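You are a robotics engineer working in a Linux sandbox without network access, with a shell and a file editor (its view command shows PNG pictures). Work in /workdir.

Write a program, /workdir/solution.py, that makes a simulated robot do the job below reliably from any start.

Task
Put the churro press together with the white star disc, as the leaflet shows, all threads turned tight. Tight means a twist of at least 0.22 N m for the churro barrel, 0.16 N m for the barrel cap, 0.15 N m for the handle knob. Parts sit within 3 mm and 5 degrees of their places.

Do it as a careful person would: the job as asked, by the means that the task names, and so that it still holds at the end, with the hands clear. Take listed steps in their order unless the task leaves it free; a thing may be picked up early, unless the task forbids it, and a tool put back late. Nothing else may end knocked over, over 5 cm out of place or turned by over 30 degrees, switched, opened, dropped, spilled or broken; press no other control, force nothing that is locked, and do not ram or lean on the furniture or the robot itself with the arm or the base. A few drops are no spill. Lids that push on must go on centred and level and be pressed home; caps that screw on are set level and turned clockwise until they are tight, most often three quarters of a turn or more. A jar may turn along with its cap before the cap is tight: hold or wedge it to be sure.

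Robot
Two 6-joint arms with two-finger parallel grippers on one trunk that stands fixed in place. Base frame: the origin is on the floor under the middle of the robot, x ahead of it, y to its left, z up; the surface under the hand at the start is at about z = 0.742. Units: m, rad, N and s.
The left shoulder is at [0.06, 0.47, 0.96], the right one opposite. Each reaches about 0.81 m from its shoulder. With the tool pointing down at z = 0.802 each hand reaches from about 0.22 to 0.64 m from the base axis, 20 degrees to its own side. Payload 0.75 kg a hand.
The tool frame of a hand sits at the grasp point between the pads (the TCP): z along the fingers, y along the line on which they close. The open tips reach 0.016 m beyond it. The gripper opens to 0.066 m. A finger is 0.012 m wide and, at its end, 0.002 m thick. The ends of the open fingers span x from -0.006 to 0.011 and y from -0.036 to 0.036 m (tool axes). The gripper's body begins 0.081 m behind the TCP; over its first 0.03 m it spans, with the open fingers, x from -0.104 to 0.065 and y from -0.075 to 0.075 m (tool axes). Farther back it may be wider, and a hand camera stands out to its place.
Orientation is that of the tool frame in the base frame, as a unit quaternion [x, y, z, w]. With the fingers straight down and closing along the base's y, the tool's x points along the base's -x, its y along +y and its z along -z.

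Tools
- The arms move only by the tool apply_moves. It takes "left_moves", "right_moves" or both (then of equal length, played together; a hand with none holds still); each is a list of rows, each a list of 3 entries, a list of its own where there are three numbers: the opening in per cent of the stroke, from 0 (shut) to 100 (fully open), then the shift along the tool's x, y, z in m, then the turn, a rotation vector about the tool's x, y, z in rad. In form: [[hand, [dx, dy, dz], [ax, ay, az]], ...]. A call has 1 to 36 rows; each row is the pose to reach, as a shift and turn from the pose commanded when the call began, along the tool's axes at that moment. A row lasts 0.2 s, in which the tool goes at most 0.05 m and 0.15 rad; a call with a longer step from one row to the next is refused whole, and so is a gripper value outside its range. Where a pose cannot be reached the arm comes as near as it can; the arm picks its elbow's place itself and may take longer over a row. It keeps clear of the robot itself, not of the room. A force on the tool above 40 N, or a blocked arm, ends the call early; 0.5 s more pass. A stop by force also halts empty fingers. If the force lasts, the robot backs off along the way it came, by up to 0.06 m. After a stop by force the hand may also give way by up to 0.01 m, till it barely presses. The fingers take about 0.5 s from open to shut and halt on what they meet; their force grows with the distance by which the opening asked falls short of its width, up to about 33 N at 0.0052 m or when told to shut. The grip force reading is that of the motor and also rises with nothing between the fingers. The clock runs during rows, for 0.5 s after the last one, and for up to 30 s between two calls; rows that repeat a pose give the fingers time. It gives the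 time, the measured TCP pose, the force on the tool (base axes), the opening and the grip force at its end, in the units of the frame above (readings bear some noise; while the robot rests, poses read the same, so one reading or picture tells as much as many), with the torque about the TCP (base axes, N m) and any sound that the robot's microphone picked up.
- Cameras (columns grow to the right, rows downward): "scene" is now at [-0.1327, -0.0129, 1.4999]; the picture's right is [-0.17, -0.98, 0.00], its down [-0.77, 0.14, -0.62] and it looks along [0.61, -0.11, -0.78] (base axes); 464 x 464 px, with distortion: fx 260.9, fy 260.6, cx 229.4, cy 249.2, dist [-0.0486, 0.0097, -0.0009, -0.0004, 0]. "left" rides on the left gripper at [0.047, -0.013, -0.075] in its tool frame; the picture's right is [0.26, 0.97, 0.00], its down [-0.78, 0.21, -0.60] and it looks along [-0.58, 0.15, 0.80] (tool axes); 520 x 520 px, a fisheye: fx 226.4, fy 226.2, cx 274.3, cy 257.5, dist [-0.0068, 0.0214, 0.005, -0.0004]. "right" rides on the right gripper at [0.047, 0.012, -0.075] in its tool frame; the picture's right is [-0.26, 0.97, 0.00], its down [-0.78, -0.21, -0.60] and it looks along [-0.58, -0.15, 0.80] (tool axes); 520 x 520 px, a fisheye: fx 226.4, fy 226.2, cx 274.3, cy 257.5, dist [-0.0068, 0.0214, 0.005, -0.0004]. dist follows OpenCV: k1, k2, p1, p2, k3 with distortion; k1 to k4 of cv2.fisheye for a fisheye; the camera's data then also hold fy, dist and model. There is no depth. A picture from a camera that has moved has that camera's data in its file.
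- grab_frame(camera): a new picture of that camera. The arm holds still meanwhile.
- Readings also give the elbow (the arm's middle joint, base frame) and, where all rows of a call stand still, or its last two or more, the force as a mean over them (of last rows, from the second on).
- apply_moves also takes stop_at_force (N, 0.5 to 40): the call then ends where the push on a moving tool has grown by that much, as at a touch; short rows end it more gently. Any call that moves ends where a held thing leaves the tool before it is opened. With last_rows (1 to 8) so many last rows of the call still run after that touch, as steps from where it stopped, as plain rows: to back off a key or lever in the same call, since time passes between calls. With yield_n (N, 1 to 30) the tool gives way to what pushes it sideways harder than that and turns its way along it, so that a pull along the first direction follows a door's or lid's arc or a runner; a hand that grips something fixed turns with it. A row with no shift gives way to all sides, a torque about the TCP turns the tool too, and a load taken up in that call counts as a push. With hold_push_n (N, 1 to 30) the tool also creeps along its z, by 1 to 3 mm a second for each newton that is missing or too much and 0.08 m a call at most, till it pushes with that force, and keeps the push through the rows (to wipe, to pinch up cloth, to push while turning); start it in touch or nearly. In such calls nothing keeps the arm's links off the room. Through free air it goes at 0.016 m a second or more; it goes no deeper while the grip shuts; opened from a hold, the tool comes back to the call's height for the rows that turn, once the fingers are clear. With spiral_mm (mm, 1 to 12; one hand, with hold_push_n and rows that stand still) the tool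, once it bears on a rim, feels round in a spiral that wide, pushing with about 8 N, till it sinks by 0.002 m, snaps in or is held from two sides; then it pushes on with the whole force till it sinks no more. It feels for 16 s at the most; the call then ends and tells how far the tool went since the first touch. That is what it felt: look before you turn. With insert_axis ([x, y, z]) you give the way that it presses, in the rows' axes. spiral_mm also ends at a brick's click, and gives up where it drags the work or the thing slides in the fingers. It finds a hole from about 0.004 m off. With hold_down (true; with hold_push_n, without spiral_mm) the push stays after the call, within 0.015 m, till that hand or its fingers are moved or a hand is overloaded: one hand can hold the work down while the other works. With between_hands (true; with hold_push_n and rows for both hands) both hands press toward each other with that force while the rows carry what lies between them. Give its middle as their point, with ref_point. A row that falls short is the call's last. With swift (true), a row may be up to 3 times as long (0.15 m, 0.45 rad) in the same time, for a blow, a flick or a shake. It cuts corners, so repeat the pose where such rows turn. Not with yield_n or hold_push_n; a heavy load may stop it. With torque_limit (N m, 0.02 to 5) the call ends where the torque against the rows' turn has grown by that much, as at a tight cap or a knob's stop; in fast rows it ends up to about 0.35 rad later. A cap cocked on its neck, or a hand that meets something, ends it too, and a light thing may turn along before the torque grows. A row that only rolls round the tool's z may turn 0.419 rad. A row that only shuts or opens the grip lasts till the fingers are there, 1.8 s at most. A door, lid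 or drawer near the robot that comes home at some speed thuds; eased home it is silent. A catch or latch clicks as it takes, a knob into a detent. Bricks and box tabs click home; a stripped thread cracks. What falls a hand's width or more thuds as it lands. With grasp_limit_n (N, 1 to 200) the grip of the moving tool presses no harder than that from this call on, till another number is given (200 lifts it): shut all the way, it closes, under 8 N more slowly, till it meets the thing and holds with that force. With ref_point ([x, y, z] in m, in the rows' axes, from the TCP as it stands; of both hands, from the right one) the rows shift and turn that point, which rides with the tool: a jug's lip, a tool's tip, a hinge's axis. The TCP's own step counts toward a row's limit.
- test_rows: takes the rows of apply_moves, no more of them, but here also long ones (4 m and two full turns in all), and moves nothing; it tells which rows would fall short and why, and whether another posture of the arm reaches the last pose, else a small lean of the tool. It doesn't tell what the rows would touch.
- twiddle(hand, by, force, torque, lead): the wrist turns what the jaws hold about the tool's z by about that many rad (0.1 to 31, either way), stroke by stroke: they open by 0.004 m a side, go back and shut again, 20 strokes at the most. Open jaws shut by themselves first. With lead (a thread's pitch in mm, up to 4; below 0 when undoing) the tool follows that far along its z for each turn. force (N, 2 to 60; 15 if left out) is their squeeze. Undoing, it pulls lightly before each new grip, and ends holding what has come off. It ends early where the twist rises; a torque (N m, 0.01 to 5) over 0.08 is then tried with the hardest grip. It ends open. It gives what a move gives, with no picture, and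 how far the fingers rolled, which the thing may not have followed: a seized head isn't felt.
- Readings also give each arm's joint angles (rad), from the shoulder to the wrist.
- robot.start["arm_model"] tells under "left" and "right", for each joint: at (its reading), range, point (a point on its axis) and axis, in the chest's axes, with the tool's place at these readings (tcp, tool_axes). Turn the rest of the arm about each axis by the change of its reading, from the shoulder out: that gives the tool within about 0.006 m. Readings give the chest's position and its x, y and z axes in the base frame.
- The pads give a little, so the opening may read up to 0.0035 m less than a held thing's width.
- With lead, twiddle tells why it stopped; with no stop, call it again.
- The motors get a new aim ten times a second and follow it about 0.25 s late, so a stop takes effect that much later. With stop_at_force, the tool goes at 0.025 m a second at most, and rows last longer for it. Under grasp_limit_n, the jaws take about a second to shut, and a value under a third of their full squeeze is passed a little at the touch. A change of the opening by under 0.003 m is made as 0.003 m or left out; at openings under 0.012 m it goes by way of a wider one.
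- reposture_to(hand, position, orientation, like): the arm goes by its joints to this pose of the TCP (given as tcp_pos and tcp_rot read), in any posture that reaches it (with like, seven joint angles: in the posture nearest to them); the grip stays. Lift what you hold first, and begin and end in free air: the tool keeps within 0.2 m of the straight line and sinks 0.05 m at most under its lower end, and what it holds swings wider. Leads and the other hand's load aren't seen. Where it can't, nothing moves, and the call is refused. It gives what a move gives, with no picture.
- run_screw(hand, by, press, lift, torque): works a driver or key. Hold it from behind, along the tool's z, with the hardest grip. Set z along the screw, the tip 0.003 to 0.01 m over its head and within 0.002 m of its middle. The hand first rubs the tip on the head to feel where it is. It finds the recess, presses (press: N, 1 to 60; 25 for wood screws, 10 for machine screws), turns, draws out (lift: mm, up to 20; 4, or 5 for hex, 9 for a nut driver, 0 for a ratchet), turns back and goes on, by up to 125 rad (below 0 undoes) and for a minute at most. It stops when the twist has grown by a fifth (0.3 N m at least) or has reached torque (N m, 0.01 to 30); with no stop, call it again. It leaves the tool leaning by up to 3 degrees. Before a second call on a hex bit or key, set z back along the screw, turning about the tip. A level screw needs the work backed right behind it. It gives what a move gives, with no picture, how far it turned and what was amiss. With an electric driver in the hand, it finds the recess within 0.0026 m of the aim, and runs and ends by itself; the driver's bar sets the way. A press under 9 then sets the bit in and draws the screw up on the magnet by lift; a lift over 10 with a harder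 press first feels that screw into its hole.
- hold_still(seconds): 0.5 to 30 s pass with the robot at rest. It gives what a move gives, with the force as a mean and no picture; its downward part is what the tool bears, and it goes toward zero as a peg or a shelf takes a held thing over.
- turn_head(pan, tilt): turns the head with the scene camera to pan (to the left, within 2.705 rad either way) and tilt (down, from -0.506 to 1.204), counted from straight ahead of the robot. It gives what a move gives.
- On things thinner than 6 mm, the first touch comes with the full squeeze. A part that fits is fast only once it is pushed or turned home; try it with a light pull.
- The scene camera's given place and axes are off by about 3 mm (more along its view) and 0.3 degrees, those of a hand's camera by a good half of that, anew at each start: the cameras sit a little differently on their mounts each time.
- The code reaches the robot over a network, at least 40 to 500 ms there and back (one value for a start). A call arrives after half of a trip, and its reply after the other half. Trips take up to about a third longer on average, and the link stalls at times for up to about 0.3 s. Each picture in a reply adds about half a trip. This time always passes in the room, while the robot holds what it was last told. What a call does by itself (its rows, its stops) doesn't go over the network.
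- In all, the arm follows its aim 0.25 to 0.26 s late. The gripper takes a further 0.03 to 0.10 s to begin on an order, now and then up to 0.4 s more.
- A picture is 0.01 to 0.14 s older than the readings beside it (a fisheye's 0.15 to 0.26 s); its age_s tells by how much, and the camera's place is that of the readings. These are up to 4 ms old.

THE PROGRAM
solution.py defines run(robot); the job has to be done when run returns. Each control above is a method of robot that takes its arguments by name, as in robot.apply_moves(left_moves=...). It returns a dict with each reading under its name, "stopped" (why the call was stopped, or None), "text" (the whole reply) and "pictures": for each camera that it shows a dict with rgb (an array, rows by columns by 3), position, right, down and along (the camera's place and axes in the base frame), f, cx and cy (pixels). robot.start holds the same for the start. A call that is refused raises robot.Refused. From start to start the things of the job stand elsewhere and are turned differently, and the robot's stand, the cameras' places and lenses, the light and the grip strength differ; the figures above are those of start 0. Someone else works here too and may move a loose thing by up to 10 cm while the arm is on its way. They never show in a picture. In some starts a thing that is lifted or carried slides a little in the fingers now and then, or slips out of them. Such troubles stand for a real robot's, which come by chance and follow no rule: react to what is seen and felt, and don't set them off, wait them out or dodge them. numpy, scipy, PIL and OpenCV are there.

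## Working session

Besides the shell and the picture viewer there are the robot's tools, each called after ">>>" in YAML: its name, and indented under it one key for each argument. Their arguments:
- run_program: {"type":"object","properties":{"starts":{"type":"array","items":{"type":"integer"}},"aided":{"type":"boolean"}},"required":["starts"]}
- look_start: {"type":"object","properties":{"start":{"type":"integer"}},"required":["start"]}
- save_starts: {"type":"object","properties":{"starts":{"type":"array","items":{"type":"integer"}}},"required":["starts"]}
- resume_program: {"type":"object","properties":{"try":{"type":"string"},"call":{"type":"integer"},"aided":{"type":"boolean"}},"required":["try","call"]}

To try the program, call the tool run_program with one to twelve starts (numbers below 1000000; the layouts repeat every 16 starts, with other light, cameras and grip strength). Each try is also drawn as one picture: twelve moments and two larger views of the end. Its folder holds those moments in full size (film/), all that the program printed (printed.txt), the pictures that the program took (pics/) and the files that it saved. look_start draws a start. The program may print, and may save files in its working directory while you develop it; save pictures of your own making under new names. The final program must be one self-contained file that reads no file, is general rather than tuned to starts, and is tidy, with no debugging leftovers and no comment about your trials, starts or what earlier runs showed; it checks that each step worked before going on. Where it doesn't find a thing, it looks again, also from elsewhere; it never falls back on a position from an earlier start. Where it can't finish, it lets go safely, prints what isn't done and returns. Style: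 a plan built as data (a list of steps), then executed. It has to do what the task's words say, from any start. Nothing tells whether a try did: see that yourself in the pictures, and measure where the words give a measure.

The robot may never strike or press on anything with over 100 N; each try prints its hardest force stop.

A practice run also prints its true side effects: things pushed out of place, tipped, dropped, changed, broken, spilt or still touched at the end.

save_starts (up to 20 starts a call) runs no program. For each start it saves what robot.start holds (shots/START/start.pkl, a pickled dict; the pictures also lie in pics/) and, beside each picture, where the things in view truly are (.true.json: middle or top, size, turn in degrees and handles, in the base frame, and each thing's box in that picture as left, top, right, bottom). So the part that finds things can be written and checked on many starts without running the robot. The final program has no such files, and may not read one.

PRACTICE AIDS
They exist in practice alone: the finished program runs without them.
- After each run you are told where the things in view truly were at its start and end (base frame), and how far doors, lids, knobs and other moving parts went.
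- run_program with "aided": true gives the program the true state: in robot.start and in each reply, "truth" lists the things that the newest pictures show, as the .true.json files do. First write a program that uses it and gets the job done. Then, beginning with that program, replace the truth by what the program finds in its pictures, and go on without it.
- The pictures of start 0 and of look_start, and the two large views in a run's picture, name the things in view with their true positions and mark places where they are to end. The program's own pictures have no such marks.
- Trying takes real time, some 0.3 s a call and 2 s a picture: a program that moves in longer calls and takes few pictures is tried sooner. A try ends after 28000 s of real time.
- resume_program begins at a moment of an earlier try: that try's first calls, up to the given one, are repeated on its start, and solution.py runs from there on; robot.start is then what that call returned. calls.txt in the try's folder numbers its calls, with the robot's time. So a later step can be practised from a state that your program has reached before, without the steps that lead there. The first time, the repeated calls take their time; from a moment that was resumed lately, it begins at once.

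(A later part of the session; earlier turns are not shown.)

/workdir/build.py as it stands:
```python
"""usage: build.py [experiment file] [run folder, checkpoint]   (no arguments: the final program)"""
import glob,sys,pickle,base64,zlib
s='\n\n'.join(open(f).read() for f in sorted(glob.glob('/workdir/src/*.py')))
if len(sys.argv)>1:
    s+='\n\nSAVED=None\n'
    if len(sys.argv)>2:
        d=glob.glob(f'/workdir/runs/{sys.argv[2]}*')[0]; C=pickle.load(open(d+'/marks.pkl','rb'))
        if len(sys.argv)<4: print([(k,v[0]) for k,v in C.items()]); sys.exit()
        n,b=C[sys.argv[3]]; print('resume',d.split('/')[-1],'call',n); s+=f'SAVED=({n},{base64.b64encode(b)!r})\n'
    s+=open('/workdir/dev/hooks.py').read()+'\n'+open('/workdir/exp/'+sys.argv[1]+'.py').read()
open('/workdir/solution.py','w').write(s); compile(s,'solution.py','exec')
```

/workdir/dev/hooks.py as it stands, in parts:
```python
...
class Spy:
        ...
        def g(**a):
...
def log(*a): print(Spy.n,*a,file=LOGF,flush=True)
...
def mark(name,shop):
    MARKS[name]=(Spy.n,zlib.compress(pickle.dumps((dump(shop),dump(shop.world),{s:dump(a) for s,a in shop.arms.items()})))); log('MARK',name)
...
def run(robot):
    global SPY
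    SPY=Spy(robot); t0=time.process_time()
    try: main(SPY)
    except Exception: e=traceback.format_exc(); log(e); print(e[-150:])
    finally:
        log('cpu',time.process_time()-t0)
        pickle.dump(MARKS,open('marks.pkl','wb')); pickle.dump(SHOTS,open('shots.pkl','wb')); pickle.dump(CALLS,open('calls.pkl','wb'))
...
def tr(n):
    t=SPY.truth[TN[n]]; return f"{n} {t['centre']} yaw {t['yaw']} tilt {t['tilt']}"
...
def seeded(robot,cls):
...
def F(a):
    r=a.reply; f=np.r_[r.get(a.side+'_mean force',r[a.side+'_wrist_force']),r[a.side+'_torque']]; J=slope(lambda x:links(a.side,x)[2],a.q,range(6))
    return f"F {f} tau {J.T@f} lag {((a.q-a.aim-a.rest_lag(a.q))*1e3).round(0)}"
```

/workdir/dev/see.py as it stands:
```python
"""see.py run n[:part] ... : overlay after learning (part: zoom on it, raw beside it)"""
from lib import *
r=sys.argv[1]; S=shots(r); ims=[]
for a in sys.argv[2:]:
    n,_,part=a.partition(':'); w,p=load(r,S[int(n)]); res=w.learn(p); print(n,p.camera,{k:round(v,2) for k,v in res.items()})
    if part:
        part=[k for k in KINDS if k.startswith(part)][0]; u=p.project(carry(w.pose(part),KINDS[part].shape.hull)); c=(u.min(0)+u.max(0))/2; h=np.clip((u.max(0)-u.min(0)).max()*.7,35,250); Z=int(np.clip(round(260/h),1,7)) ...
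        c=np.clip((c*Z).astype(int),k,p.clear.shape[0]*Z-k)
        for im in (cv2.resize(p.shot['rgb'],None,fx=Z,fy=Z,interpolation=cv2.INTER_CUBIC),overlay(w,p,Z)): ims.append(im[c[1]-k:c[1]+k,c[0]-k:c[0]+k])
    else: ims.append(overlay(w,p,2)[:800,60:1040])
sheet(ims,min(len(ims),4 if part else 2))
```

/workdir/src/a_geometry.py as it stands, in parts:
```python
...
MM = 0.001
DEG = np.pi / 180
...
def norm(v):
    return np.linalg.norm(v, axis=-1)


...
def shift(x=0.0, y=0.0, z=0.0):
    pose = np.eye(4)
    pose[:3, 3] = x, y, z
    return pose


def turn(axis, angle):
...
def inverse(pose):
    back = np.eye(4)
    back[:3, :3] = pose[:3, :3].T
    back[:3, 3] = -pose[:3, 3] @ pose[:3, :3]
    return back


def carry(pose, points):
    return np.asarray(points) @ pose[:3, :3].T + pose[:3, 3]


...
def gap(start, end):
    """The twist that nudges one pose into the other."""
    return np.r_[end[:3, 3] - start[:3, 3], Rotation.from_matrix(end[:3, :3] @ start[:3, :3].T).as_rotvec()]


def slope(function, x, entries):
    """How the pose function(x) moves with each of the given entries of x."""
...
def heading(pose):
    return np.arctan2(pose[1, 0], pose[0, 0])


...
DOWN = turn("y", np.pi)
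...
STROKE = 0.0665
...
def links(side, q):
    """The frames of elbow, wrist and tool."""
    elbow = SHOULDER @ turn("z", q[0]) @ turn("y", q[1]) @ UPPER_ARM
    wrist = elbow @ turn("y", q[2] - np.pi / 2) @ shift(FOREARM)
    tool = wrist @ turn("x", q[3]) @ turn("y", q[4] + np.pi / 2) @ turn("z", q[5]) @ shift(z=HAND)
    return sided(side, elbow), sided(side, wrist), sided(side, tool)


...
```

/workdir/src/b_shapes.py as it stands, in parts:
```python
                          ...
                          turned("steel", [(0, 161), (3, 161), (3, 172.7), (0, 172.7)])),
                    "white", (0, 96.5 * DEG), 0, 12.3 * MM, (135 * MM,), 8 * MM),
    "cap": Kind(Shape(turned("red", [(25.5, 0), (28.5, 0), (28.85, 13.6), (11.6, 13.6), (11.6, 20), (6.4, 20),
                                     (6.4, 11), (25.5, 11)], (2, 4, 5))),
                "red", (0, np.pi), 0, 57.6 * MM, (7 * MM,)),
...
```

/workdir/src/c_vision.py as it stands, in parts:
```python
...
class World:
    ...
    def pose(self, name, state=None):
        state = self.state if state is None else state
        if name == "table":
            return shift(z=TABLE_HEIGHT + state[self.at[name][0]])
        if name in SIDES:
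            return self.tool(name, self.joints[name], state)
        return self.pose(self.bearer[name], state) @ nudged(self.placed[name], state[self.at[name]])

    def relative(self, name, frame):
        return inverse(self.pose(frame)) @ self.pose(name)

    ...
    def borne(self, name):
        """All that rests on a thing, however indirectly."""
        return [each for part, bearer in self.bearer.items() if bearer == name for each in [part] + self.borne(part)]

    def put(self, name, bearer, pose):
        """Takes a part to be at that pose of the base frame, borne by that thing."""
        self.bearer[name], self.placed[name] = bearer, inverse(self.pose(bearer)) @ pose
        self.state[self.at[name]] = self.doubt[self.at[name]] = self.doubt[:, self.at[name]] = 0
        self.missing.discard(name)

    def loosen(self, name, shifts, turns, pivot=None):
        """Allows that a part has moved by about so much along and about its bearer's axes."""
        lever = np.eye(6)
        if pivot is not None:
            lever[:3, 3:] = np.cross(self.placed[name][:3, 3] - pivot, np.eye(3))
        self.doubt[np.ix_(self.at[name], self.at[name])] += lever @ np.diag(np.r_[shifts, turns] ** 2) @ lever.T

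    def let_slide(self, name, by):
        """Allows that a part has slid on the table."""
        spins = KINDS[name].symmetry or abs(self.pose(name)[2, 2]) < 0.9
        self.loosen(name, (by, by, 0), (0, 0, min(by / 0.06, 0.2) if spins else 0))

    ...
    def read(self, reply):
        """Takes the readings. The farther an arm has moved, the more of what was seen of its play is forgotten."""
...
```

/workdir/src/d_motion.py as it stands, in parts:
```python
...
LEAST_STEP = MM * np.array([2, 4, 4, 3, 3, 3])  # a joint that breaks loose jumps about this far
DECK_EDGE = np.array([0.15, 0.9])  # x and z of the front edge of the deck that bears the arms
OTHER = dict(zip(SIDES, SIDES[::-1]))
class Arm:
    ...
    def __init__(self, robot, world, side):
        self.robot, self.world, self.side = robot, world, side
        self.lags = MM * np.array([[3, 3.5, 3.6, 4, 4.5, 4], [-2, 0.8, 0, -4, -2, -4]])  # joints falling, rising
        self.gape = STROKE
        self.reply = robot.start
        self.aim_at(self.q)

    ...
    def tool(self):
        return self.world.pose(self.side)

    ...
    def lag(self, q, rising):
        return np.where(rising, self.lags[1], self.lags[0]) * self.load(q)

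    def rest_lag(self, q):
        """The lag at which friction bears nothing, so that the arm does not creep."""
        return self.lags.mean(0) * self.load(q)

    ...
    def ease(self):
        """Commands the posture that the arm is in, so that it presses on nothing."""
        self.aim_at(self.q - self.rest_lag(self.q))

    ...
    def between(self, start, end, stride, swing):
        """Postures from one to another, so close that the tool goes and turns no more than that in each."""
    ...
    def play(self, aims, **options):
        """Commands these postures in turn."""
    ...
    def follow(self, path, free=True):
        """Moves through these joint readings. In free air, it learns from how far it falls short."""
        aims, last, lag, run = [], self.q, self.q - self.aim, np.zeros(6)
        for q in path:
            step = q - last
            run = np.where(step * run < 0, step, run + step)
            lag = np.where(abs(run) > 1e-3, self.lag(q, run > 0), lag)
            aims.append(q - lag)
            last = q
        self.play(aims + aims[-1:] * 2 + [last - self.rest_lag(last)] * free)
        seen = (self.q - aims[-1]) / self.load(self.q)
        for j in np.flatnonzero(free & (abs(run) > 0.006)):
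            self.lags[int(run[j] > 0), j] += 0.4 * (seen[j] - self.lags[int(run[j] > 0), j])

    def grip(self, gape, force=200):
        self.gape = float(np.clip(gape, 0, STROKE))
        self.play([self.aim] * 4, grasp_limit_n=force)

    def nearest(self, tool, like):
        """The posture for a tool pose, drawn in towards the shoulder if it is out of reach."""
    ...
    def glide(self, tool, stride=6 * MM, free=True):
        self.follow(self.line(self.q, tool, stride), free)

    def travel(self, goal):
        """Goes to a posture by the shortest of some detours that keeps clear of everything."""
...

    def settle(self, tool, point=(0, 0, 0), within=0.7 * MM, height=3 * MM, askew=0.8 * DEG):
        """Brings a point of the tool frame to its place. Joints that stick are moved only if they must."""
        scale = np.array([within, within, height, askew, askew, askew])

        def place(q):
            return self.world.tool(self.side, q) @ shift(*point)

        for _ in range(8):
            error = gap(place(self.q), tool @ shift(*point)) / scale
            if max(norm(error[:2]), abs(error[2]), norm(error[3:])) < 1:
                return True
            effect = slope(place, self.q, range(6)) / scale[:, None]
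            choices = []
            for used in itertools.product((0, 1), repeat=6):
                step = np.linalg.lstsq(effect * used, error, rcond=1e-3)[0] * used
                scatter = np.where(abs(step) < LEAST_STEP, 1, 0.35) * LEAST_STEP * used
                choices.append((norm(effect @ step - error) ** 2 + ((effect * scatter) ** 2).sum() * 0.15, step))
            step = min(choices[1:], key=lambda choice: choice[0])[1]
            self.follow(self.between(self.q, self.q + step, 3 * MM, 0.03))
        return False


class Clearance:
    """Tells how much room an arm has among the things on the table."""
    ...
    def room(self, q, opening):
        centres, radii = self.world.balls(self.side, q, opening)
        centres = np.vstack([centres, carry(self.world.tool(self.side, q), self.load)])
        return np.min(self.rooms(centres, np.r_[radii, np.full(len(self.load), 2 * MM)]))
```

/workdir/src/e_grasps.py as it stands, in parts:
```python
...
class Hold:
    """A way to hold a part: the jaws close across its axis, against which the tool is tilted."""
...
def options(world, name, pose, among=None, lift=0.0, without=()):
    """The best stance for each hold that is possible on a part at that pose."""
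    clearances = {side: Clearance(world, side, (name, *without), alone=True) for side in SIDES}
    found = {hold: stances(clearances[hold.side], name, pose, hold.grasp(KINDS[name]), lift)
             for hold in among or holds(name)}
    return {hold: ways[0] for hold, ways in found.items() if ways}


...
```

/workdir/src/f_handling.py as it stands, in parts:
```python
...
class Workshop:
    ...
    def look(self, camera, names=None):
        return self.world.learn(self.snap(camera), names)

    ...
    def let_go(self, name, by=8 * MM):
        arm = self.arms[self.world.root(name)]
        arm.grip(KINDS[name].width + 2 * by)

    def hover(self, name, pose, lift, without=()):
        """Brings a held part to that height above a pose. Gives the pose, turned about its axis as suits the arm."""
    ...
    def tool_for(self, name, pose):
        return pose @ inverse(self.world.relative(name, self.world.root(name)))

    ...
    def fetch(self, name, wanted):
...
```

```bash
cd /workdir && python - <<'E'
s=open('src/d_motion.py').read()
s=s.replace("MM * np.array([[3, 3.5, 3.6, 4, 4.5, 4], [-2, 0.8, 0, -4, -2, -4]])  # joints falling, rising","MM * np.array([[2.5, 4.1, 2.6, 2.5, 4, 2], [-2.5, 0.7, 0.4, -2.5, -2, -2]])  # falling, rising")
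s=s.replace('''        for j in np.flatnonzero(free & (abs(run) > 0.006)):
            self.lags[int(run[j] > 0), j] += 0.4 * (seen[j] - self.lags[int(run[j] > 0), j])
''','''        for j, trust in ((1, 0.3), (2, 0.1)):
            if free and abs(run[j]) > 0.02:
                self.lags[int(run[j] > 0), j] += trust * np.clip(seen[j] - self.lags[int(run[j] > 0), j], -MM, MM)
''')
s=s.replace("for _ in range(8):\n            error","for _ in range(12):\n            error").replace("askew=0.8 * DEG","askew=1.1 * DEG")
open('src/d_motion.py','w').write(s)
E
cat > exp/c.py <<'E'
def align(s,a,n,base,z,names,zs):
    w=s.world; R=turn('z',heading(w.pose(n))); top=lambda: shift(*carry(w.pose(base),(0,0,z)))@R
    for k,h in enumerate(zs+zs[-1:]*3):
        t=s.tool_for(n,shift(z=h)@top()); n0=Spy.n
        if k<len(zs): a.glide(t)
        log('settle',a.settle(t,w.relative(n,'right')[:3,3],within=.0005,height=.002),Spy.n-n0); w.let_slide('foot',.001); s.look(a.side,names); g=gap(top(),w.pose(n))*U; log('off',g,tr(n),tr('barrel'))
        if k>=len(zs)-1 and norm(g[:2])<.7: break
    return top
def main(robot):
    s=seeded(robot,Workshop); w=s.world; a=s.arms['right']; b=s.arms['left']
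    for x in (a,b): x.lags=MM*np.array([[2.5,4.1,2.6,2.5,4,2],[-2.5,.7,.4,-2.5,-2,-2]])
    a.play([a.aim+(0,0,0,0,0,.1)]*3); log(F(a)); a.ease(); a.grip(STROKE); a.glide(shift(z=.09)@a.tool,.012); b.grip(STROKE); b.glide(b.tool@shift(z=-.06),.012)
    n='plunger'; seat=shift(*w.pose('barrel')[:3,3])
    s.fetch(n,options(w,n,seat,[Hold('right',0,.14)],.14,w.borne('foot')+['foot']))
    s.hover(n,seat,.14,w.borne('foot')+['foot']); s.look('right'); mark('over plunger',s)
    top=align(s,a,n,'barrel',.12,['foot','barrel',n],[.01,.004])
    for z in (-.003,-.008,-.02,-.06,-.11,-.118,-.124):
        a.glide(s.tool_for(n,shift(z=z)@top()),.002 if z>-.01 else .006,free=False); g=gap(top(),w.pose(n)); log('z',z,g*U,F(a),tr(n))
        if g[2]>z+.007: break
    s.look('right'); mark('plunger in',s)
E
python build.py c 017_start8 "held"
```

```text
resume 017_start8 call 199
```

>>> resume_program:
  try: "017_start8"
  call: 199
  aided: true

```text
start 8: the program ran to its end; ended at 441 s after 6 calls; force stops 0; side effects: none; picture: runs/021_start8/film.png
truly, at the start (base frame, m): churro press foot middle [0.35, -0.151, 0.751], turned 35.0 degrees; star disc middle [0.409, 0.214, 0.754], turned 100.0 degrees; sealing ring middle [0.325, 0.199, 0.753], turned 100.0 degrees; plunger middle [0.412, 0.092, 0.82], turned 81.0 degrees; cross handle middle [0.517, -0.086, 0.741], turned 161.0 degrees; churro barrel middle [0.504, 0.07, 0.76], turned -19.0 degrees; barrel cap middle [0.299, 0.08, 0.743], turned 175.0 degrees; handle knob middle [0.245, -0.155, 0.743], turned 70.0 degrees; disc board middle [0.409, 0.214, 0.742], turned -80.0 degrees; ribbon disc middle [0.492, 0.23, 0.754], turned 100.0 degrees; clamp bar middle [0.483, 0.329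, 0.74], turned -90.0 degrees; leaflet middle [0.731, 0.068, 0.866], turned -75.0 degrees; hoof yoke middle [0.493, 0.404, 0.769], turned -90.0 degrees
truly, at the end (base frame, m): churro press foot middle [0.341, -0.151, 0.751], turned 156.0 degrees; star disc middle [0.342, -0.151, 0.754], turned -42.0 degrees; sealing ring middle [0.342, -0.151, 0.759], turned -43.0 degrees; plunger middle [0.412, 0.092, 0.82], turned 81.0 degrees; cross handle middle [0.517, -0.086, 0.741], turned 161.0 degrees; churro barrel middle [0.341, -0.151, 0.821], turned -103.0 degrees; barrel cap middle [0.299, 0.08, 0.743], turned 175.0 degrees; handle knob middle [0.245, -0.155, 0.743], turned 70.0 degrees; disc board middle [0.409, 0.215, 0.742], turned -80.0 degrees; ribbon disc middle [0.492, 0.23, 0.754], turned 100.0 degrees; leaflet middle [0.731, 0.068, 0.866], turned -75.0 degrees; clamp bar middle [0.483, 0.329, 0.74], turned -90.0 degrees
ion.py", line 1094, in route
    raise Setback(f"no hand can take the {name} as it lies")
<run_path>.Setback: no hand can take the plunger as it lies
```

```bash
cd /workdir && W=260 ./lg
```

```text
199 restored 0.0009454993202739903
200 F [ 0.19 0.35 -0.12 0.15 -0.18 0.42] tau [ 0.45 -0.21 -0.33 -0.22 -0.31 -0.42] lag [ 6. 2. -3. -6. -1. -43.]
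205 Traceback (most recent call last):
 File "solution.py", line 1238, in run
 try: main(SPY)
 ~~~~^^^^^
 File "solution.py", line 1287, in main
 s.fetch(n,options(w,n,seat,[Hold('right',0,.14)],.14,w.borne('foot')+['foot']))
 ~~~~~~~^^^^^^^^^^^^^^^^^^^^^^^^^^^^^^^^^^^^^^^^^^^^^^^^^^^^^^^^^^^^^^^^^^^^^^^^
 File "solution.py", line 1185, in fetch
 hold, _, station = route(self.world, name, wanted, np.array([0.36, -0.05]))
 ~~~~~^^^^^^^^^^^^^^^^^^^^^^^^^^^^^^^^^^^^^^^^^^^^^^^^^^^
 File "solution.py", line 1094, in route
 raise Setback(f"no hand can take the {name} as it lies")
<run_path>.Setback: no hand can take the plunger as it lies

205 cpu 3.322555839
```

```bash
cd /workdir && sed -i "s/\[Hold('right',0,.14)\]/[h for h in holds(n) if -.8<h.tilt<1.6]/; s/s.fetch(n,options/a=s.fetch(n,options/; s/s.look('right')/s.look(a.side)/g; s/w.relative(n,'right')/w.relative(n,a.side)/" exp/c.py && sed -i 's/(135 \* MM,), 8 \* MM/(137 * MM,), 8 * MM/' src/b_shapes.py && python build.py c 017_start8 "held"
```

```text
resume 017_start8 call 199
```

>>> resume_program:
  try: "017_start8"
  call: 199
  aided: true

```text
start 8: the program ran to its end; ended at 574 s after 91 calls; force stops 0; side effects: churro plunger is still touched; picture: runs/022_start8/film.png
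truly, at the start (base frame, m): churro press foot middle [0.35, -0.151, 0.751], turned 35.0 degrees; star disc middle [0.409, 0.214, 0.754], turned 100.0 degrees; sealing ring middle [0.325, 0.199, 0.753], turned 100.0 degrees; plunger middle [0.412, 0.092, 0.82], turned 81.0 degrees; cross handle middle [0.517, -0.086, 0.741], turned 161.0 degrees; churro barrel middle [0.504, 0.07, 0.76], turned -19.0 degrees; barrel cap middle [0.299, 0.08, 0.743], turned 175.0 degrees; handle knob middle [0.245, -0.155, 0.743], turned 70.0 degrees; disc board middle [0.409, 0.214, 0.742], turned -80.0 degrees; ribbon disc middle [0.492, 0.23, 0.754], turned 100.0 degrees; clamp bar middle [0.483, 0.329, 0.74], turned -90.0 degrees; leaflet middle [0.731, 0.068, 0.866], turned -75.0 degrees; hoof yoke middle [0.493, 0.404, 0.769], turned -90.0 degrees
truly, at the end (base frame, m): churro press foot middle [0.343, -0.149, 0.751], turned 156.0 degrees; plunger middle [0.344, -0.146, 0.848], turned 108.0 degrees; cross handle middle [0.517, -0.086, 0.741], turned 161.0 degrees; churro barrel middle [0.343, -0.148, 0.821], turned -103.0 degrees; barrel cap middle [0.299, 0.08, 0.743], turned 175.0 degrees; handle knob middle [0.245, -0.155, 0.743], turned 70.0 degrees; wooden post middle [0.328, 0.511, 0.747], turned -90.0 degrees; wooden brace middle [0.323, 0.711, 0.742], turned -90.0 degrees; disc board middle [0.409, 0.215, 0.742], turned -80.0 degrees; hoof yoke middle [0.493, 0.404, 0.769], turned -90.0 degrees; ham stand board middle [0.493, 0.654, 0.758], turned -90.0 degrees; ribbon disc middle [0.492, 0.23, 0.754], turned 100.0 degrees; leaflet middle [0.731, 0.068, 0.866], turned -75.0 degrees
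```

```bash
cd /workdir && W=260 ./lg
```

```text
199 restored 0.0009454993202739903
200 F [ 0.19 0.35 -0.12 0.15 -0.18 0.42] tau [ 0.45 -0.21 -0.33 -0.22 -0.31 -0.42] lag [ 6. 2. -3. -6. -1. -43.]
205 fetch plunger Hold(side='right', tilt=-0.5235987755982988, height=0.137, aside=0.0) None
209 see r h735.8 boar:0.97[3 -3 -2] ribb:0.65[4 -6 3] plun:0.79[3 -4 3] cap:0.95[3 -3 2] hand:0.69[8 -8 2]
211 see r h735.8 boar:0.99[3 -3 -2] ribb:0.59[4 -6 2] plun:0.79[3 -4 3] cap:1.00[3 -3 2] hand:0.60[8 -8 2]
213 plunger opening 0.0107 32.6
215 see r h735.7 boar:0.97[3 -4 -2] ribb:0.71[4 -6 2] plun:0.81[2 -5 4] hand:0.10[8 -8 2]
217 see r h735.5 boar:0.94[3 -4 -2] foot:0.84[-1 -3 2] barr:0.86[-1 -3 1] plun:0.83[-2 -4 5] cap:0.84[3 -3 2] hand:0.75[7 -8 2] knob:1.00[-2 -2 2]
217 MARK over plunger
228 settle True 11
229 see r h735.5 foot:0.80[-0 -3 2] barr:0.82[-1 -3 1] plun:0.84[-2 -4 5]
229 off [-0.8 -0.33 9.84 -0.2 0.15 0.47] plunger [0.342, -0.15, 0.973] yaw 106.0 tilt 1 barrel [0.341, -0.151, 0.821] yaw -103.0 tilt 0
242 settle False 13
243 see r h735.5 foot:0.85[-1 -2 2] barr:0.79[-1 -2 1] plun:0.84[-2 -4 8]
243 off [-0.19 -1.81 3.34 0.22 -0.05 0.04] plunger [0.343, -0.151, 0.964] yaw 109.0 tilt 1 barrel [0.342, -0.151, 0.821] yaw -103.0 tilt 0
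255 settle False 12
256 see r h735.5 foot:0.79[-1 -2 2] barr:0.77[-1 -2 1] plun:0.83[-2 -5 8]
256 off [-0.64 -1.76 3.54 0.16 -0.09 0.12] plunger [0.342, -0.15, 0.964] yaw 109.0 tilt 1 barrel [0.342, -0.151, 0.821] yaw -103.0 tilt 0
268 settle False 12
269 see r h735.5 foot:0.78[-0 -2 2] barr:0.73[-0 -2 1] plun:0.84[-2 -5 8]
269 off [-0.64 -1.75 3.64 0.17 -0.07 0.18] plunger [0.342, -0.15, 0.964] yaw 109.0 tilt 1 barrel [0.341, -0.151, 0.821] yaw -103.0 tilt 0
281 settle False 12
282 see r h735.6 foot:0.84[-1 -1 2] barr:0.79[-1 -1 1] plun:0.83[-2 -4 7]
282 off [-0.51 -1.67 3.01 0.01 0.08 0.06] plunger [0.343, -0.15, 0.964] yaw 109.0 tilt 1 barrel [0.342, -0.151, 0.821] yaw -103.0 tilt 0
283 z -0.003 [ 0.54 -0.54 -1.34 0.1 -0.08 -0.2 ] F [ 0.07 -0.62 3.81 -0.16 0.12 0.05] tau [-0.15 -1.46 -1.18 0.07 -0.07 -0.01] lag [ -4. -13. -6. -3. 4. 4.] plunger [0.343, -0.149, 0.96] yaw 109.0 tilt 1
284 z -0.008 [ 0.49 -0.68 -6.76 0.07 -0.07 -0.3 ] F [ 0.35 -0.39 3.47 -0.18 0.13 0.1 ] tau [-0.12 -1.27 -1.11 0.03 -0.07 -0.05] lag [ -4. -13. -5. -4. 3. 7.] plunger [0.343, -0.149, 0.954] yaw 109.0 tilt 1
285 z -0.02 [ 0.51 0.37 -17.06 0.14 -0.18 0.2 ] F [ 0.4 -0.39 3.86 -0.22 0.1 0.07] tau [-0.17 -1.43 -1.25 0. -0.12 -0.05] lag [ -4. -13. -10. -1. 9. -2.] plunger [0.343, -0.148, 0.944] yaw 109.0 tilt 1
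286 z -0.06 [ 1.32 -0. -58.3 -0.13 -0.17 0.33] F [ 0.83 -0.2 3.73 -0.22 0.09 0.04] tau [-0.29 -1.38 -1.29 -0.01 -0.21 -0.03] lag [ -5. -9. -13. -5. 10. -2.] plunger [0.343, -0.148, 0.903] yaw 109.0 tilt 1
287 z -0.11 [ 1.29 0.36 -107.59 -0.09 -0.36 0.17] F [ 0.54 -0.19 3.54 -0.16 0.12 0.1 ] tau [-0.13 -1.33 -1.11 0.02 -0.12 -0.05] lag [ -3. -14. -9. -11. 6. 8.] plunger [0.343, -0.148, 0.854] yaw 109.0 tilt 1
288 z -0.118 [ 1.77 1.39 -114.09 0.5 -0.28 0.15] F [ 0.34 -0.66 6.95 -0.26 0.2 0.08] tau [-0.22 -2.64 -1.97 0.13 -0.19 -0.01] lag [ -2. -17. -7. 7. 7. -10.] plunger [0.343, -0.148, 0.848] yaw 109.0 tilt 1
289 z -0.124 [ 4.46 6.28 -114.21 1.31 -0.67 -0.47] F [-1.06 -1.72 13.84 -0.21 0.36 0.11] tau [-0.04 -5.45 -3.65 0.48 -0.23 0.05] lag [ -4. -26. -13. 10. 3. 1.] plunger [0.344, -0.146, 0.848] yaw 108.0 tilt 2
290 see r h735.3 boar:0.55[3 -4 -2] ribb:0.00[4 -6 2] foot:0.79[-2 -3 2] barr:0.85[-2 -4 1] plun:0.57[-0 -3 6] cap:0.96[3 -4 2] hand:0.57[7 -8 1] knob:0.92[-2 -2 2]
290 MARK plunger in
290 cpu 5.383969898
```

```bash
cd /workdir && python - <<'E'
s=open('src/d_motion.py').read()
s=s.replace('DECK_EDGE =','STIFFNESS = np.array([130, 300, 230, 55, 55, 9.5])  # of the joints, in N m per rad\nDECK_EDGE =')
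s=s.replace('''    def grip(self''','''    def pressing(self, q, force):
        """The aim at which the tool, stopped at that posture, presses straight down with that force."""
        return q - self.rest_lag(q) - force * slope(lambda x: links(self.side, x)[2], q, range(6))[2] / STIFFNESS

    def grip(self''')
open('src/d_motion.py','w').write(s)
s=open('exp/c.py').read()
s=s[:s.index('def main')]+'''
def lower(s,a,n,top,depth,step=.006):
    w=s.world; z=gap(top(),w.pose(n))[2]
    while True:
        a.glide(s.tool_for(n,shift(z=max(z-step,-depth-.003))@top()),.002,free=False); g=gap(top(),w.pose(n)); log('low',g*U,F(a)[:45],tr(n),tr('plunger'))
        if z-g[2]<.001:
            a.play([a.pressing(a.q,8)]*3); g=gap(top(),w.pose(n)); log('press',g*U,F(a)[:45],tr(n))
            if z-g[2]<.002: return g[2]
        z=g[2]
'''
open('exp/cc.py','w').write(s)
open('exp/c.py','w').write(s+'''
def main(robot):
    s=seeded(robot,Workshop); w=s.world; a=s.arms['right']; b=s.arms['left']
    n='plunger'; a.ease(); s.let_go(n); w.put(n,'barrel',w.pose('barrel')); w.loosen(n,[.0005]*3,[.01]*3); a.glide(shift(z=.06)@a.tool,.012); w.let_slide('foot',.003); s.look('right'); log(tr(n),tr('barrel'))
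    n='cap'; seat=shift(*w.pose('barrel')[:3,3])@shift(z=.109); press=w.borne('foot')+['foot']
    a=s.fetch(n,options(w,n,seat,[Hold('right',0,.007)],.085,press))
    s.hover(n,seat,.085,press); s.look('right'); mark('over cap',s)
    top=align(s,a,n,'plunger',.1727,['foot','barrel','plunger',n],[.008])
    z=lower(s,a,n,top,.0637)
    s.look('right'); mark('cap on',s)
''')
E
python build.py c 022_start8 "plunger in"
```

```text
resume 022_start8 call 290
```

>>> resume_program:
  try: "022_start8"
  call: 290
  aided: true

```text
start 8: the program ran to its end; ended at 693 s after 64 calls; force stops 0; side effects: churro cap is still touched; picture: runs/023_start8/film.png
truly, at the start (base frame, m): churro press foot middle [0.35, -0.151, 0.751], turned 35.0 degrees; star disc middle [0.409, 0.214, 0.754], turned 100.0 degrees; sealing ring middle [0.325, 0.199, 0.753], turned 100.0 degrees; plunger middle [0.412, 0.092, 0.82], turned 81.0 degrees; cross handle middle [0.517, -0.086, 0.741], turned 161.0 degrees; churro barrel middle [0.504, 0.07, 0.76], turned -19.0 degrees; barrel cap middle [0.299, 0.08, 0.743], turned 175.0 degrees; handle knob middle [0.245, -0.155, 0.743], turned 70.0 degrees; disc board middle [0.409, 0.214, 0.742], turned -80.0 degrees; ribbon disc middle [0.492, 0.23, 0.754], turned 100.0 degrees; clamp bar middle [0.483, 0.329, 0.74], turned -90.0 degrees; leaflet middle [0.731, 0.068, 0.866], turned -75.0 degrees; hoof yoke middle [0.493, 0.404, 0.769], turned -90.0 degrees
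truly, at the end (base frame, m): churro press foot middle [0.342, -0.15, 0.751], turned 156.0 degrees; plunger middle [0.345, -0.147, 0.848], turned 105.0 degrees; cross handle middle [0.517, -0.086, 0.741], turned 161.0 degrees; churro barrel middle [0.342, -0.15, 0.821], turned -103.0 degrees; barrel cap middle [0.346, -0.145, 0.89], turned 163.0 degrees; handle knob middle [0.245, -0.155, 0.743], turned 70.0 degrees; wooden post middle [0.328, 0.511, 0.747], turned -90.0 degrees; wooden brace middle [0.323, 0.711, 0.742], turned -90.0 degrees; disc board middle [0.409, 0.215, 0.742], turned -80.0 degrees; hoof yoke middle [0.493, 0.404, 0.769], turned -90.0 degrees; ribbon disc middle [0.492, 0.23, 0.754], turned 100.0 degrees; ham stand board middle [0.493, 0.654, 0.758], turned -90.0 degrees; leaflet middle [0.731, 0.068, 0.866], turned -75.0 degrees
truly, parts that move: brown pizza box right front ear turns from 90 (shut) to 0 (open) degrees: -0 at the start, -0 to -0 on the way, -0 at the end
```

```bash
cd /workdir && W=260 ./lg
```

```text
290 restored 0.00802150662423562
294 see r h735.3 boar:0.91[3 -4 -2] ribb:0.61[4 -6 2] foot:0.81[-1 -3 2] barr:0.94[-1 -3 1] plun:0.66[-1 -4 0] cap:0.88[2 -4 2] hand:0.68[7 -8 1] knob:0.90[-2 -2 2]
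294 plunger [0.343, -0.148, 0.848] yaw 106.0 tilt 1 barrel [0.342, -0.15, 0.821] yaw -103.0 tilt 0
294 fetch cap Hold(side='left', tilt=0.0, height=0.007, aside=0.0) [0.37 0.01 0.74]
297 see l h735.3 boar:0.73[4 -4 -2] ribb:0.94[4 -6 2] foot:0.91[-1 -3 2] barr:0.60[-1 -3 1] cap:0.87[2 -3 2] hand:0.67[1 -8 1]
299 see l h735.3 boar:0.59[4 -4 -2] foot:0.99[-1 -3 2] barr:0.83[-1 -3 1] cap:0.73[2 -3 2] hand:0.61[2 -9 1]
306 cap opening 0.0566 33.2
308 see l h735.4 boar:0.72[4 -4 -2] foot:0.96[-1 -4 2] barr:0.79[-1 -3 1] cap:0.70[2 -3 2] hand:0.71[2 -9 1]
310 see l h735.4 cap:0.68[1 -4 2] hand:0.56[2 -9 1]
315 see l h735.4 foot:1.00[-1 -4 2] cap:0.88[1 -5 2] hand:0.59[2 -9 1]
315 fetch cap Hold(side='right', tilt=0.0, height=0.007, aside=0.0) None
320 see r h735.4 boar:0.99[4 -4 -2] ribb:0.81[5 -6 2] cap:0.80[1 -5 2] hand:0.59[2 -9 1]
322 see r h735.4 boar:0.98[4 -4 -2] ribb:0.94[5 -7 2] cap:0.74[1 -5 2] hand:0.60[2 -8 1]
330 cap opening 0.057 33.1
332 see r h735.4 boar:0.98[4 -4 -2] ribb:0.88[5 -7 2] cap:0.69[1 -5 2] hand:0.85[2 -8 1]
334 see r h735.4 boar:0.95[4 -5 -2] ribb:0.80[5 -7 2] foot:0.83[-1 -4 2] barr:0.98[-1 -4 1] plun:0.93[-1 -4 0] cap:0.69[-3 -4 2] hand:0.53[2 -8 1] knob:1.00[-1 -2 2]
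334 MARK over cap
338 settle True 4
339 see r h735.4 foot:0.78[-1 -4 2] barr:0.91[-1 -3 1] plun:0.91[-1 -4 1] cap:0.70[-2 -4 3]
339 off [-0.17 -0.39 7.78 -0.07 0.35 0.08] cap [0.345, -0.147, 0.95] yaw 163.0 tilt 2 barrel [0.342, -0.15, 0.821] yaw -103.0 tilt 0
340 low [ 0.43 -0.22 2.26 0.09 -0.19 -0.05] F [ 1.18 0.78 1.85 -0.1 0.15 0. ] tau [ cap [0.345, -0.147, 0.945] yaw 163.0 tilt 1 plunger [0.343, -0.148, 0.848] yaw 106.0 tilt 1
341 low [-0.81 1.15 -1.75 0.18 0.04 -0.09] F [ 0.55 0.16 1.46 -0.15 0.07 0.04] tau [ cap [0.344, -0.146, 0.941] yaw 163.0 tilt 1 plunger [0.343, -0.148, 0.848] yaw 106.0 tilt 1
342 low [-0.45 -0.22 -7.28 0.15 0.04 -0.13] F [ 0.14 0.49 2.07 -0.17 0.16 0. ] tau [ cap [0.345, -0.147, 0.935] yaw 163.0 tilt 1 plunger [0.343, -0.148, 0.848] yaw 106.0 tilt 1
343 low [ 0.07 0.02 -12.62 0.2 -0.02 -0.17] F [ 0.42 0.95 1.81 -0.12 0.11 -0.01] tau [ cap [0.345, -0.147, 0.93] yaw 163.0 tilt 1 plunger [0.343, -0.148, 0.848] yaw 106.0 tilt 1
344 low [ 0.41 0.46 -18.27 0.27 -0.07 0.23] F [ 0.59 0.51 1.8 -0.12 0.1 -0.04] tau [ cap [0.345, -0.146, 0.924] yaw 163.0 tilt 1 plunger [0.343, -0.148, 0.848] yaw 106.0 tilt 1
345 low [ 0.18 0.15 -24.16 -0.08 -0.18 0.08] F [ 0.34 0.16 1.71 -0.11 0.1 0. ] tau [ cap [0.345, -0.147, 0.919] yaw 163.0 tilt 1 plunger [0.343, -0.148, 0.848] yaw 106.0 tilt 1
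346 low [ 0.23 0.32 -28.23 0.07 -0.31 0.09] F [ 0.74 0.83 2.12 -0.13 0.09 -0.01] tau [ cap [0.345, -0.146, 0.915] yaw 163.0 tilt 1 plunger [0.343, -0.148, 0.848] yaw 106.0 tilt 1
347 low [ 0.42 0.42 -33.74 0.01 -0.26 0.07] F [ 0.22 0.9 2.07 -0.18 0.13 0.04] tau [ cap [0.345, -0.146, 0.909] yaw 163.0 tilt 1 plunger [0.343, -0.148, 0.848] yaw 106.0 tilt 2
348 low [ 0.83 0.64 -38.58 0.03 -0.29 0.06] F [ 0.37 0.6 2.06 -0.13 0.14 0.03] tau [ cap [0.345, -0.146, 0.904] yaw 163.0 tilt 1 plunger [0.344, -0.148, 0.848] yaw 105.0 tilt 2
349 low [ 0.93 0.85 -43.8 0.01 -0.27 0.06] F [ 0.07 0.33 2.57 -0.19 0.07 -0.01] tau [ cap [0.346, -0.146, 0.899] yaw 163.0 tilt 1 plunger [0.344, -0.148, 0.848] yaw 105.0 tilt 2
350 low [ 1.46 1.19 -48.25 0.08 -0.34 0.15] F [ 0.76 0.79 2.32 -0.12 0.05 0.04] tau [ cap [0.346, -0.145, 0.895] yaw 163.0 tilt 1 plunger [0.344, -0.147, 0.848] yaw 105.0 tilt 2
351 low [ 1.51 1.15 -52.18 0.18 -0.27 -0.09] F [ 0.92 0.68 7.56 -0.33 -0.02 0.02] tau [ cap [0.346, -0.146, 0.891] yaw 163.0 tilt 2 plunger [0.344, -0.147, 0.848] yaw 105.0 tilt 2
352 low [ 1.84 1.65 -53.04 0.43 -0.38 -0.06] F [-0.34 0.08 8.54 -0.36 0.03 0.02] tau [ cap [0.346, -0.145, 0.89] yaw 163.0 tilt 6 plunger [0.345, -0.147, 0.848] yaw 105.0 tilt 3
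353 press [ 1.51 1.22 -53.03 0.36 -0.31 0.23] F [-0.05 -0.17 3.58 0.05 -0.2 0.06] tau [ cap [0.346, -0.145, 0.89] yaw 163.0 tilt 6
354 see r h735.4 boar:0.95[4 -4 -2] ribb:0.63[5 -7 2] foot:0.74[-1 -4 2] barr:0.79[-1 -4 1] plun:0.19[-3 -5 1] cap:0.38[-2 -5 2] hand:0.72[2 -8 1] knob:0.95[-1 -2 2]
354 MARK cap on
354 cpu 4.944685939
```

```bash
cd /workdir/dev && python see.py 023 339:cap 322:cap && cp v.png v1.png
```

```text
339 right {'board': 0.95, 'ribbon disc': 0.72, 'foot': 0.8, 'barrel': 0.89, 'plunger': 0.91, 'cap': 0.7, 'handle': 0.69, 'knob': 1.0}
322 right {'board': 0.98, 'ribbon disc': 0.94, 'cap': 0.73, 'handle': 0.6}
```

View /workdir/dev/v1.png

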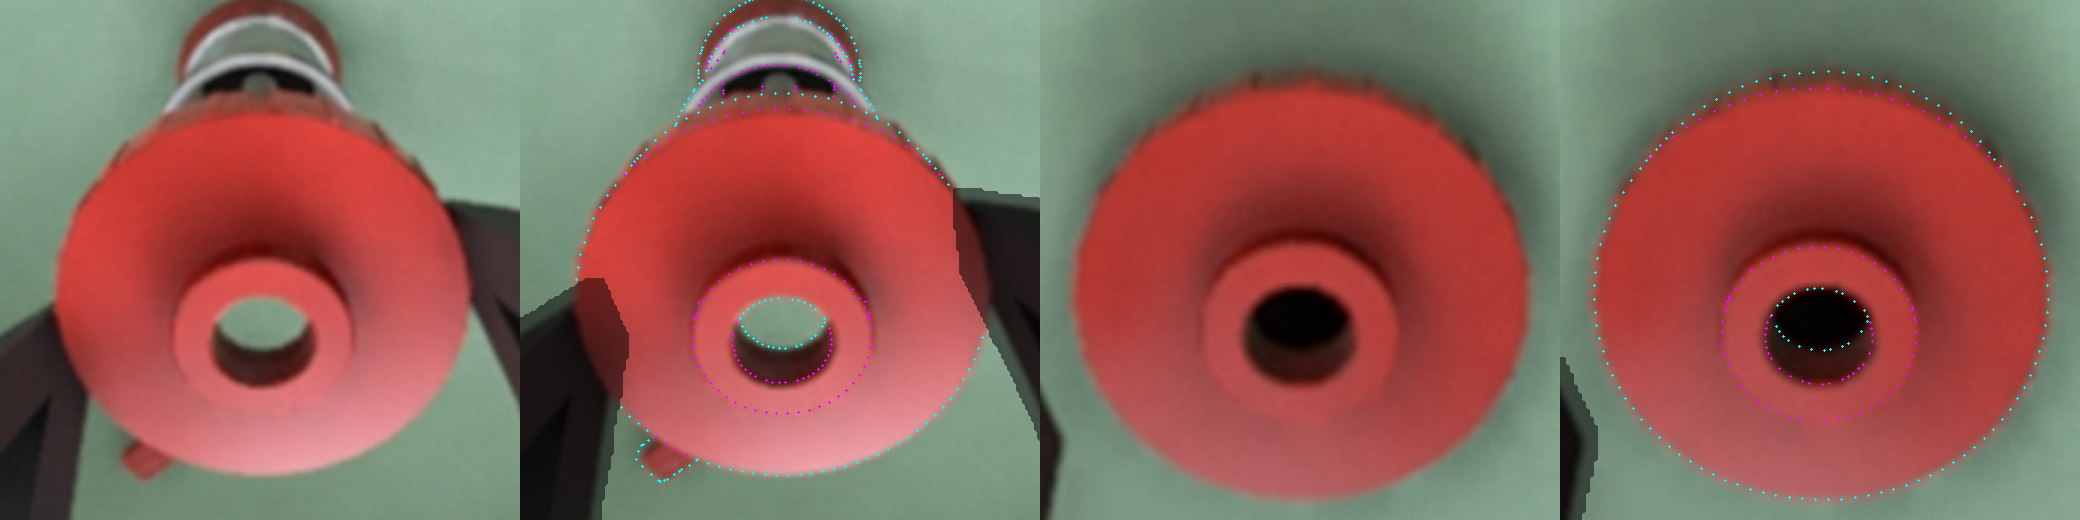

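```bash
cd /workdir && python - <<'E'
s=open('src/b_shapes.py').read()
s=s.replace("(11.6, 20), (6.4, 20),\n                                     (6.4, 11)","(11.6, 20), (6.8, 20),\n                                     (6.8, 11)")
open('src/b_shapes.py','w').write(s)
s=open('src/d_motion.py').read()
s=s.replace('''        return q - self.rest_lag(q) - force * slope(lambda x: links(self.side, x)[2], q, range(6))[2] / STIFFNESS
''','''        give = -force * slope(lambda x: links(self.side, x)[2], q, range(6))[2] / STIFFNESS
        return q + give - np.where(abs(give) > 0.002, self.lag(q, give > 0), self.rest_lag(q))

    def twist(self):
        """The torque against a clockwise turn."""
        return self.reply[self.side + "_torque"][2]
''')
open('src/d_motion.py','w').write(s)
open('exp/c.py','w').write(open('exp/cc.py').read()+'''
def steady(s,n,hs,pose):
    w=s.world; b=s.arms['left']; own=w.borne('foot')+['foot']
    o=options(w,n,pose(),hs,without=own); h=min(o,key=lambda h:o[h].cost); S=o[h]; log(h,S.cost); g=inverse(pose())@S.tool
    b.gape=STROKE; b.travel(b.nearest(S.tool@shift(z=-.06),S.q)); s.look('left')
    b.glide(pose()@g@shift(z=-.03)); s.look('left'); b.glide(pose()@g); b.grip(0); log(b.opening,tr('foot')); s.look('left')
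def main(robot):
    s=seeded(robot,Workshop); w=s.world; a=s.arms['right']; b=s.arms['left']; n='cap'; N=['foot','barrel','plunger',n]
    top=align(s,a,n,'plunger',.1727,N,[.008])
    a.glide(s.tool_for(n,shift(z=-.04)@top()),.003,free=False); w.loosen('plunger',[0]*3,[.03,.03,0])
    top=align(s,a,n,'barrel',.12,N,[.006])
    z=lower(s,a,n,top,.004)
    s.look('right'); mark('cap on',s)
    a.ease(); a.grip(STROKE); w.put(n,'barrel',shift(z=-.002)@top()); w.loosen(n,[.001,.001,.003],[.01]*3); s.look('right'); log(tr(n),tr('barrel'))
    steady(s,'barrel',[Hold('left',t*DEG,h) for t in(-90,-75) for h in(.05,.07)],lambda:w.pose('barrel')); mark('held',s)
    for k in range(4):
        w.let_slide('foot',.001); w.loosen(n,[0,0,.002],[0]*3); s.look('left',N); s.look('right',N); log('depth',w.relative(n,'barrel')[:3,3]*1e3)
        t=shift(*w.pose(n)[:3,3])@shift(z=.017)@DOWN; q=a.nearest(t,a.q); q[5]=-2.8; a.follow(a.between(a.q,q,.02,.14)); t=w.tool('right',q); a.settle(t,within=.001,height=.002)
        c=Clearance(w,'right',N); log('room',min(c.room(np.r_[q[:5],r],STROKE) for r in np.arange(-3,3,.2)))
        a.grip(0); q0=a.q.copy(); p0=a.tool
        try:
          for r in (-1,1,2.8):
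            q=a.nearest(shift(z=-.003*(r+2.8)/6.28)@p0,q0); q[5]=r; a.play(a.between(a.aim,a.pressing(q,4),.01,.1),torque_limit=.15); log(r,(a.tool-p0)[:3,3]*1e3,F(a),tr(n),tr('foot'))
        except Setback as e:
            log(e,F(a),tr(n),tr('foot')); mark('seated',s)
            for i in range(10): a.play([a.aim+(0,0,0,0,0,.04)]*2); log(F(a),tr(n),tr('foot'))
            a.ease(); a.grip(STROKE); break
        a.ease(); a.grip(STROKE)
    w.loosen(n,[0,0,.002],[0]*3); s.look('left',N); log('depth',w.relative(n,'barrel')[:3,3]*1e3); mark('tight',s)
''')
E
python build.py c 023_start8 "over cap"
```

```text
resume 023_start8 call 334
```

>>> resume_program:
  try: "023_start8"
  call: 334
  aided: true

```text
start 8: the program ran to its end; ended at 745 s after 48 calls; force stops 0; side effects: churro barrel is still touched; churro cap is still touched; picture: runs/024_start8/film.png
truly, at the start (base frame, m): churro press foot middle [0.35, -0.151, 0.751], turned 35.0 degrees; star disc middle [0.409, 0.214, 0.754], turned 100.0 degrees; sealing ring middle [0.325, 0.199, 0.753], turned 100.0 degrees; plunger middle [0.412, 0.092, 0.82], turned 81.0 degrees; cross handle middle [0.517, -0.086, 0.741], turned 161.0 degrees; churro barrel middle [0.504, 0.07, 0.76], turned -19.0 degrees; barrel cap middle [0.299, 0.08, 0.743], turned 175.0 degrees; handle knob middle [0.245, -0.155, 0.743], turned 70.0 degrees; disc board middle [0.409, 0.214, 0.742], turned -80.0 degrees; ribbon disc middle [0.492, 0.23, 0.754], turned 100.0 degrees; clamp bar middle [0.483, 0.329, 0.74], turned -90.0 degrees; leaflet middle [0.731, 0.068, 0.866], turned -75.0 degrees; hoof yoke middle [0.493, 0.404, 0.769], turned -90.0 degrees
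truly, at the end (base frame, m): churro press foot middle [0.34, -0.15, 0.751], turned 156.0 degrees; plunger middle [0.34, -0.151, 0.848], turned 105.0 degrees; cross handle middle [0.517, -0.086, 0.741], turned 161.0 degrees; churro barrel middle [0.34, -0.15, 0.821], turned -104.0 degrees; barrel cap middle [0.34, -0.15, 0.886], turned -154.0 degrees; handle knob middle [0.245, -0.155, 0.743], turned 70.0 degrees; disc board middle [0.409, 0.215, 0.742], turned -80.0 degrees; ribbon disc middle [0.492, 0.23, 0.754], turned 100.0 degrees; leaflet middle [0.731, 0.068, 0.866], turned -75.0 degrees
truly, parts that move: brown pizza box right front ear turns from 90 (shut) to 0 (open) degrees: -0 at the start, -0 to -0 on the way, -0 at the end
~~~~~~~~~~~~^^
Refused: it found no way there; nothing moved
```

```bash
cd /workdir && W=260 ./lg | sed -E 's/(boar|ribb|hand|knob):[^]]*\] ?//g; s/tau \[[^]]*\]//'
```

```text
334 restored 0.008996398917311854
335 settle True 1
336 see r h735.4 foot:0.80[-1 -4 2] barr:0.88[-1 -4 1] plun:0.31[-1 -4 0] cap:0.10[-1 -3 7]
336 off [ 0.57 -0.24 9.46 0.09 0.14 -0.11] cap [0.344, -0.148, 0.947] yaw 165.0 tilt 2 barrel [0.342, -0.15, 0.821] yaw -103.0 tilt 0
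338 settle True 1
339 see r h735.4 foot:0.75[-1 -4 2] barr:0.94[-2 -4 1] plun:0.59[-2 -3 0] cap:0.24[-1 -2 6]
339 off [ 0.63 1.36 5.27 0.15 -0. 0.05] cap [0.342, -0.151, 0.891] yaw 166.0 tilt 1 barrel [0.342, -0.151, 0.821] yaw -104.0 tilt 0
341 settle True 2
342 see r h735.4 foot:0.86[-0 -4 2] barr:0.91[-1 -4 1] plun:0.56[-1 -3 0] cap:0.22[-1 -3 7]
342 off [-0.88 0.13 6.02 0.04 -0.21 0.09] cap [0.341, -0.152, 0.891] yaw 166.0 tilt 1 barrel [0.342, -0.151, 0.821] yaw -104.0 tilt 0
347 settle True 5
348 see r h735.5 foot:0.77[0 -4 2] barr:0.88[-0 -4 1] plun:0.45[-0 -3 0] cap:0.23[-1 -2 6]
348 off [ 0.44 1.1 5.56 0.06 -0.43 0.11] cap [0.342, -0.152, 0.891] yaw 166.0 tilt 1 barrel [0.341, -0.152, 0.821] yaw -104.0 tilt 0
357 settle True 9
358 see r h735.5 foot:0.81[0 -3 2] barr:0.91[-0 -3 1] plun:0.30[-1 -3 0] cap:0.22[-1 -2 7]
358 off [-0.04 -0.26 5.8 -0.15 -0.25 -0.08] cap [0.342, -0.153, 0.891] yaw 166.0 tilt 1 barrel [0.341, -0.152, 0.821] yaw -104.0 tilt 0
359 low [ 0.15 0.2 3.44 0.29 -0.29 -0.01] F [-1.01 -0.86 5.16 -0.26 -0.16 0. ]  yaw 166.0 tilt 1 plunger [0.341, -0.152, 0.848] yaw 106.0 tilt 1
360 low [ 1.01 1.04 3.21 0.47 -0.45 0.09] F [-1.28 -0.82 9.3 -0.41 -0.06 -0.04]  yaw 166.0 tilt 1 plunger [0.342, -0.151, 0.848] yaw 106.0 tilt 1
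361 press [ 0.8 1.03 3.22 0.43 -0.4 0.11] F [-0.3 -0.33 9.43 -0.06 -0.31 -0.03]  yaw 166.0 tilt 1
362 see r h735.4 foot:0.81[0 -5 1] barr:0.96[-1 -4 -0] plun:0.30[-2 -3 0] cap:0.24[-1 -3 6] 
362 MARK cap on
365 see r h735.5 foot:0.94[-1 -5 2] barr:1.00[-1 -5 1] plun:0.38[-1 -4 0] cap:0.77[-2 -4 2] 
365 cap [0.34, -0.15, 0.889] yaw 166.0 tilt 0 barrel [0.34, -0.15, 0.821] yaw -103.0 tilt 0
365 Hold(side='left', tilt=-1.3089969389957472, height=0.05, aside=0.0) 1.6523897307019704
368 see l h735.6 foot:0.84[-1 -4 2] barr:0.94[-1 -4 1] cap:0.42[-3 -4 2] 
370 see l h735.6 foot:0.76[-1 -4 2] barr:0.92[-1 -4 1] cap:0.46[-2 -4 2] 
372 0.0492 foot [0.34, -0.15, 0.751] yaw 156.0 tilt 0
373 see l h735.6 foot:0.47[-1 -4 2] barr:0.92[-1 -4 1] cap:0.36[-2 -4 2] 
373 MARK held
374 see l h735.6 foot:0.46[-1 -4 2] barr:0.93[-1 -4 1] cap:0.30[-2 -4 2]
375 see r h735.6 foot:0.91[-1 -4 2] barr:1.00[-1 -4 1] plun:0.55[-1 -4 0] cap:0.82[-2 -4 2]
375 depth [ -0.77 0.29 119.52]
377 room 0.0010173141716516686
379 -1 [ 0.37 -0.59 -0.82] F [ 0.3 -0.3 4.5 0.19 -0.41 0.06]  lag [ 0. -20. -8. -4. -3. -16.] cap [0.341, -0.149, 0.888] yaw 64.0 tilt 0 foot [0.341, -0.15, 0.752] yaw 156.0 tilt 0
380 1 [-0.64 -0.57 -1.82] F [ 1.5 2.2 7. -0.49 0.01 0.05]  lag [ 1. -21. -6. -3. -2. -17.] cap [0.341, -0.15, 0.887] yaw -50.0 tilt 0 foot [0.341, -0.15, 0.751] yaw 156.0 tilt 0
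381 2.8 [-1.06 -0.14 -2.52] F [-0.9 0.3 4.4 0.01 0.09 0.02]  lag [ 1. -21. -7. 2. -0. -11.] cap [0.34, -0.15, 0.886] yaw -154.0 tilt 0 foot [0.34, -0.15, 0.751] yaw 156.0 tilt 0
382 REFUSED reposture_to it found no way there; nothing moved
382 Traceback (most recent call last):
 File "solution.py", line 1248, in run
 try: main(SPY)
 ~~~~^^^^^
 File "solution.py", line 1328, in main
 a.ease(); a.grip(STROKE)
 ~~~~~~^^
 File "solution.py", line 804, in ease
 self.aim_at(self.q - self.rest_lag(self.q))
 ~~~~~~~~~~~^^^^^^^^^^^^^^^^^^^^^^^^^^^^^^^^
 File "solution.py", line 799, in aim_at
 self.call("reposture_to", hand=self.side, position=pose[:3, 3].tolist(), like=np.insert(aim, 2, 0).tolist(),
 ~~~~~~~~~^^^^^^^^^^^^^^^^^^^^^^^^^^^^^^^^^^^^^^^^^^^^^^^^^^^^^^^^^^^^^^^^^^^^^^^^^^^^^^^^^^^^^^^^^^^^^^^^^^^
 orientation=Rotation.from_matrix(pose[:3, :3]).as_quat().tolist())
 ^^^^^^^^^^^^^^^^^^^^^^^^^^^^^^^^^^^^^^^^^^^^^^^^^^^^^^^^^^^^^^^^^^
 File "solution.py", line 780, in call
 self.reply = getattr(self.robot, control)(**arguments)
 ~~~~~~~~~~~~~~~~~~~~~~~~~~~~^^^^^^^^^^^^^
 File "solution.py", line 1218, in g
 try: rep=f(**a)
 ~^^^^^
 ~~~~~~~~~~~~^^
Refused: it found no way there; nothing moved

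382 cpu 7.0625586590000005
```

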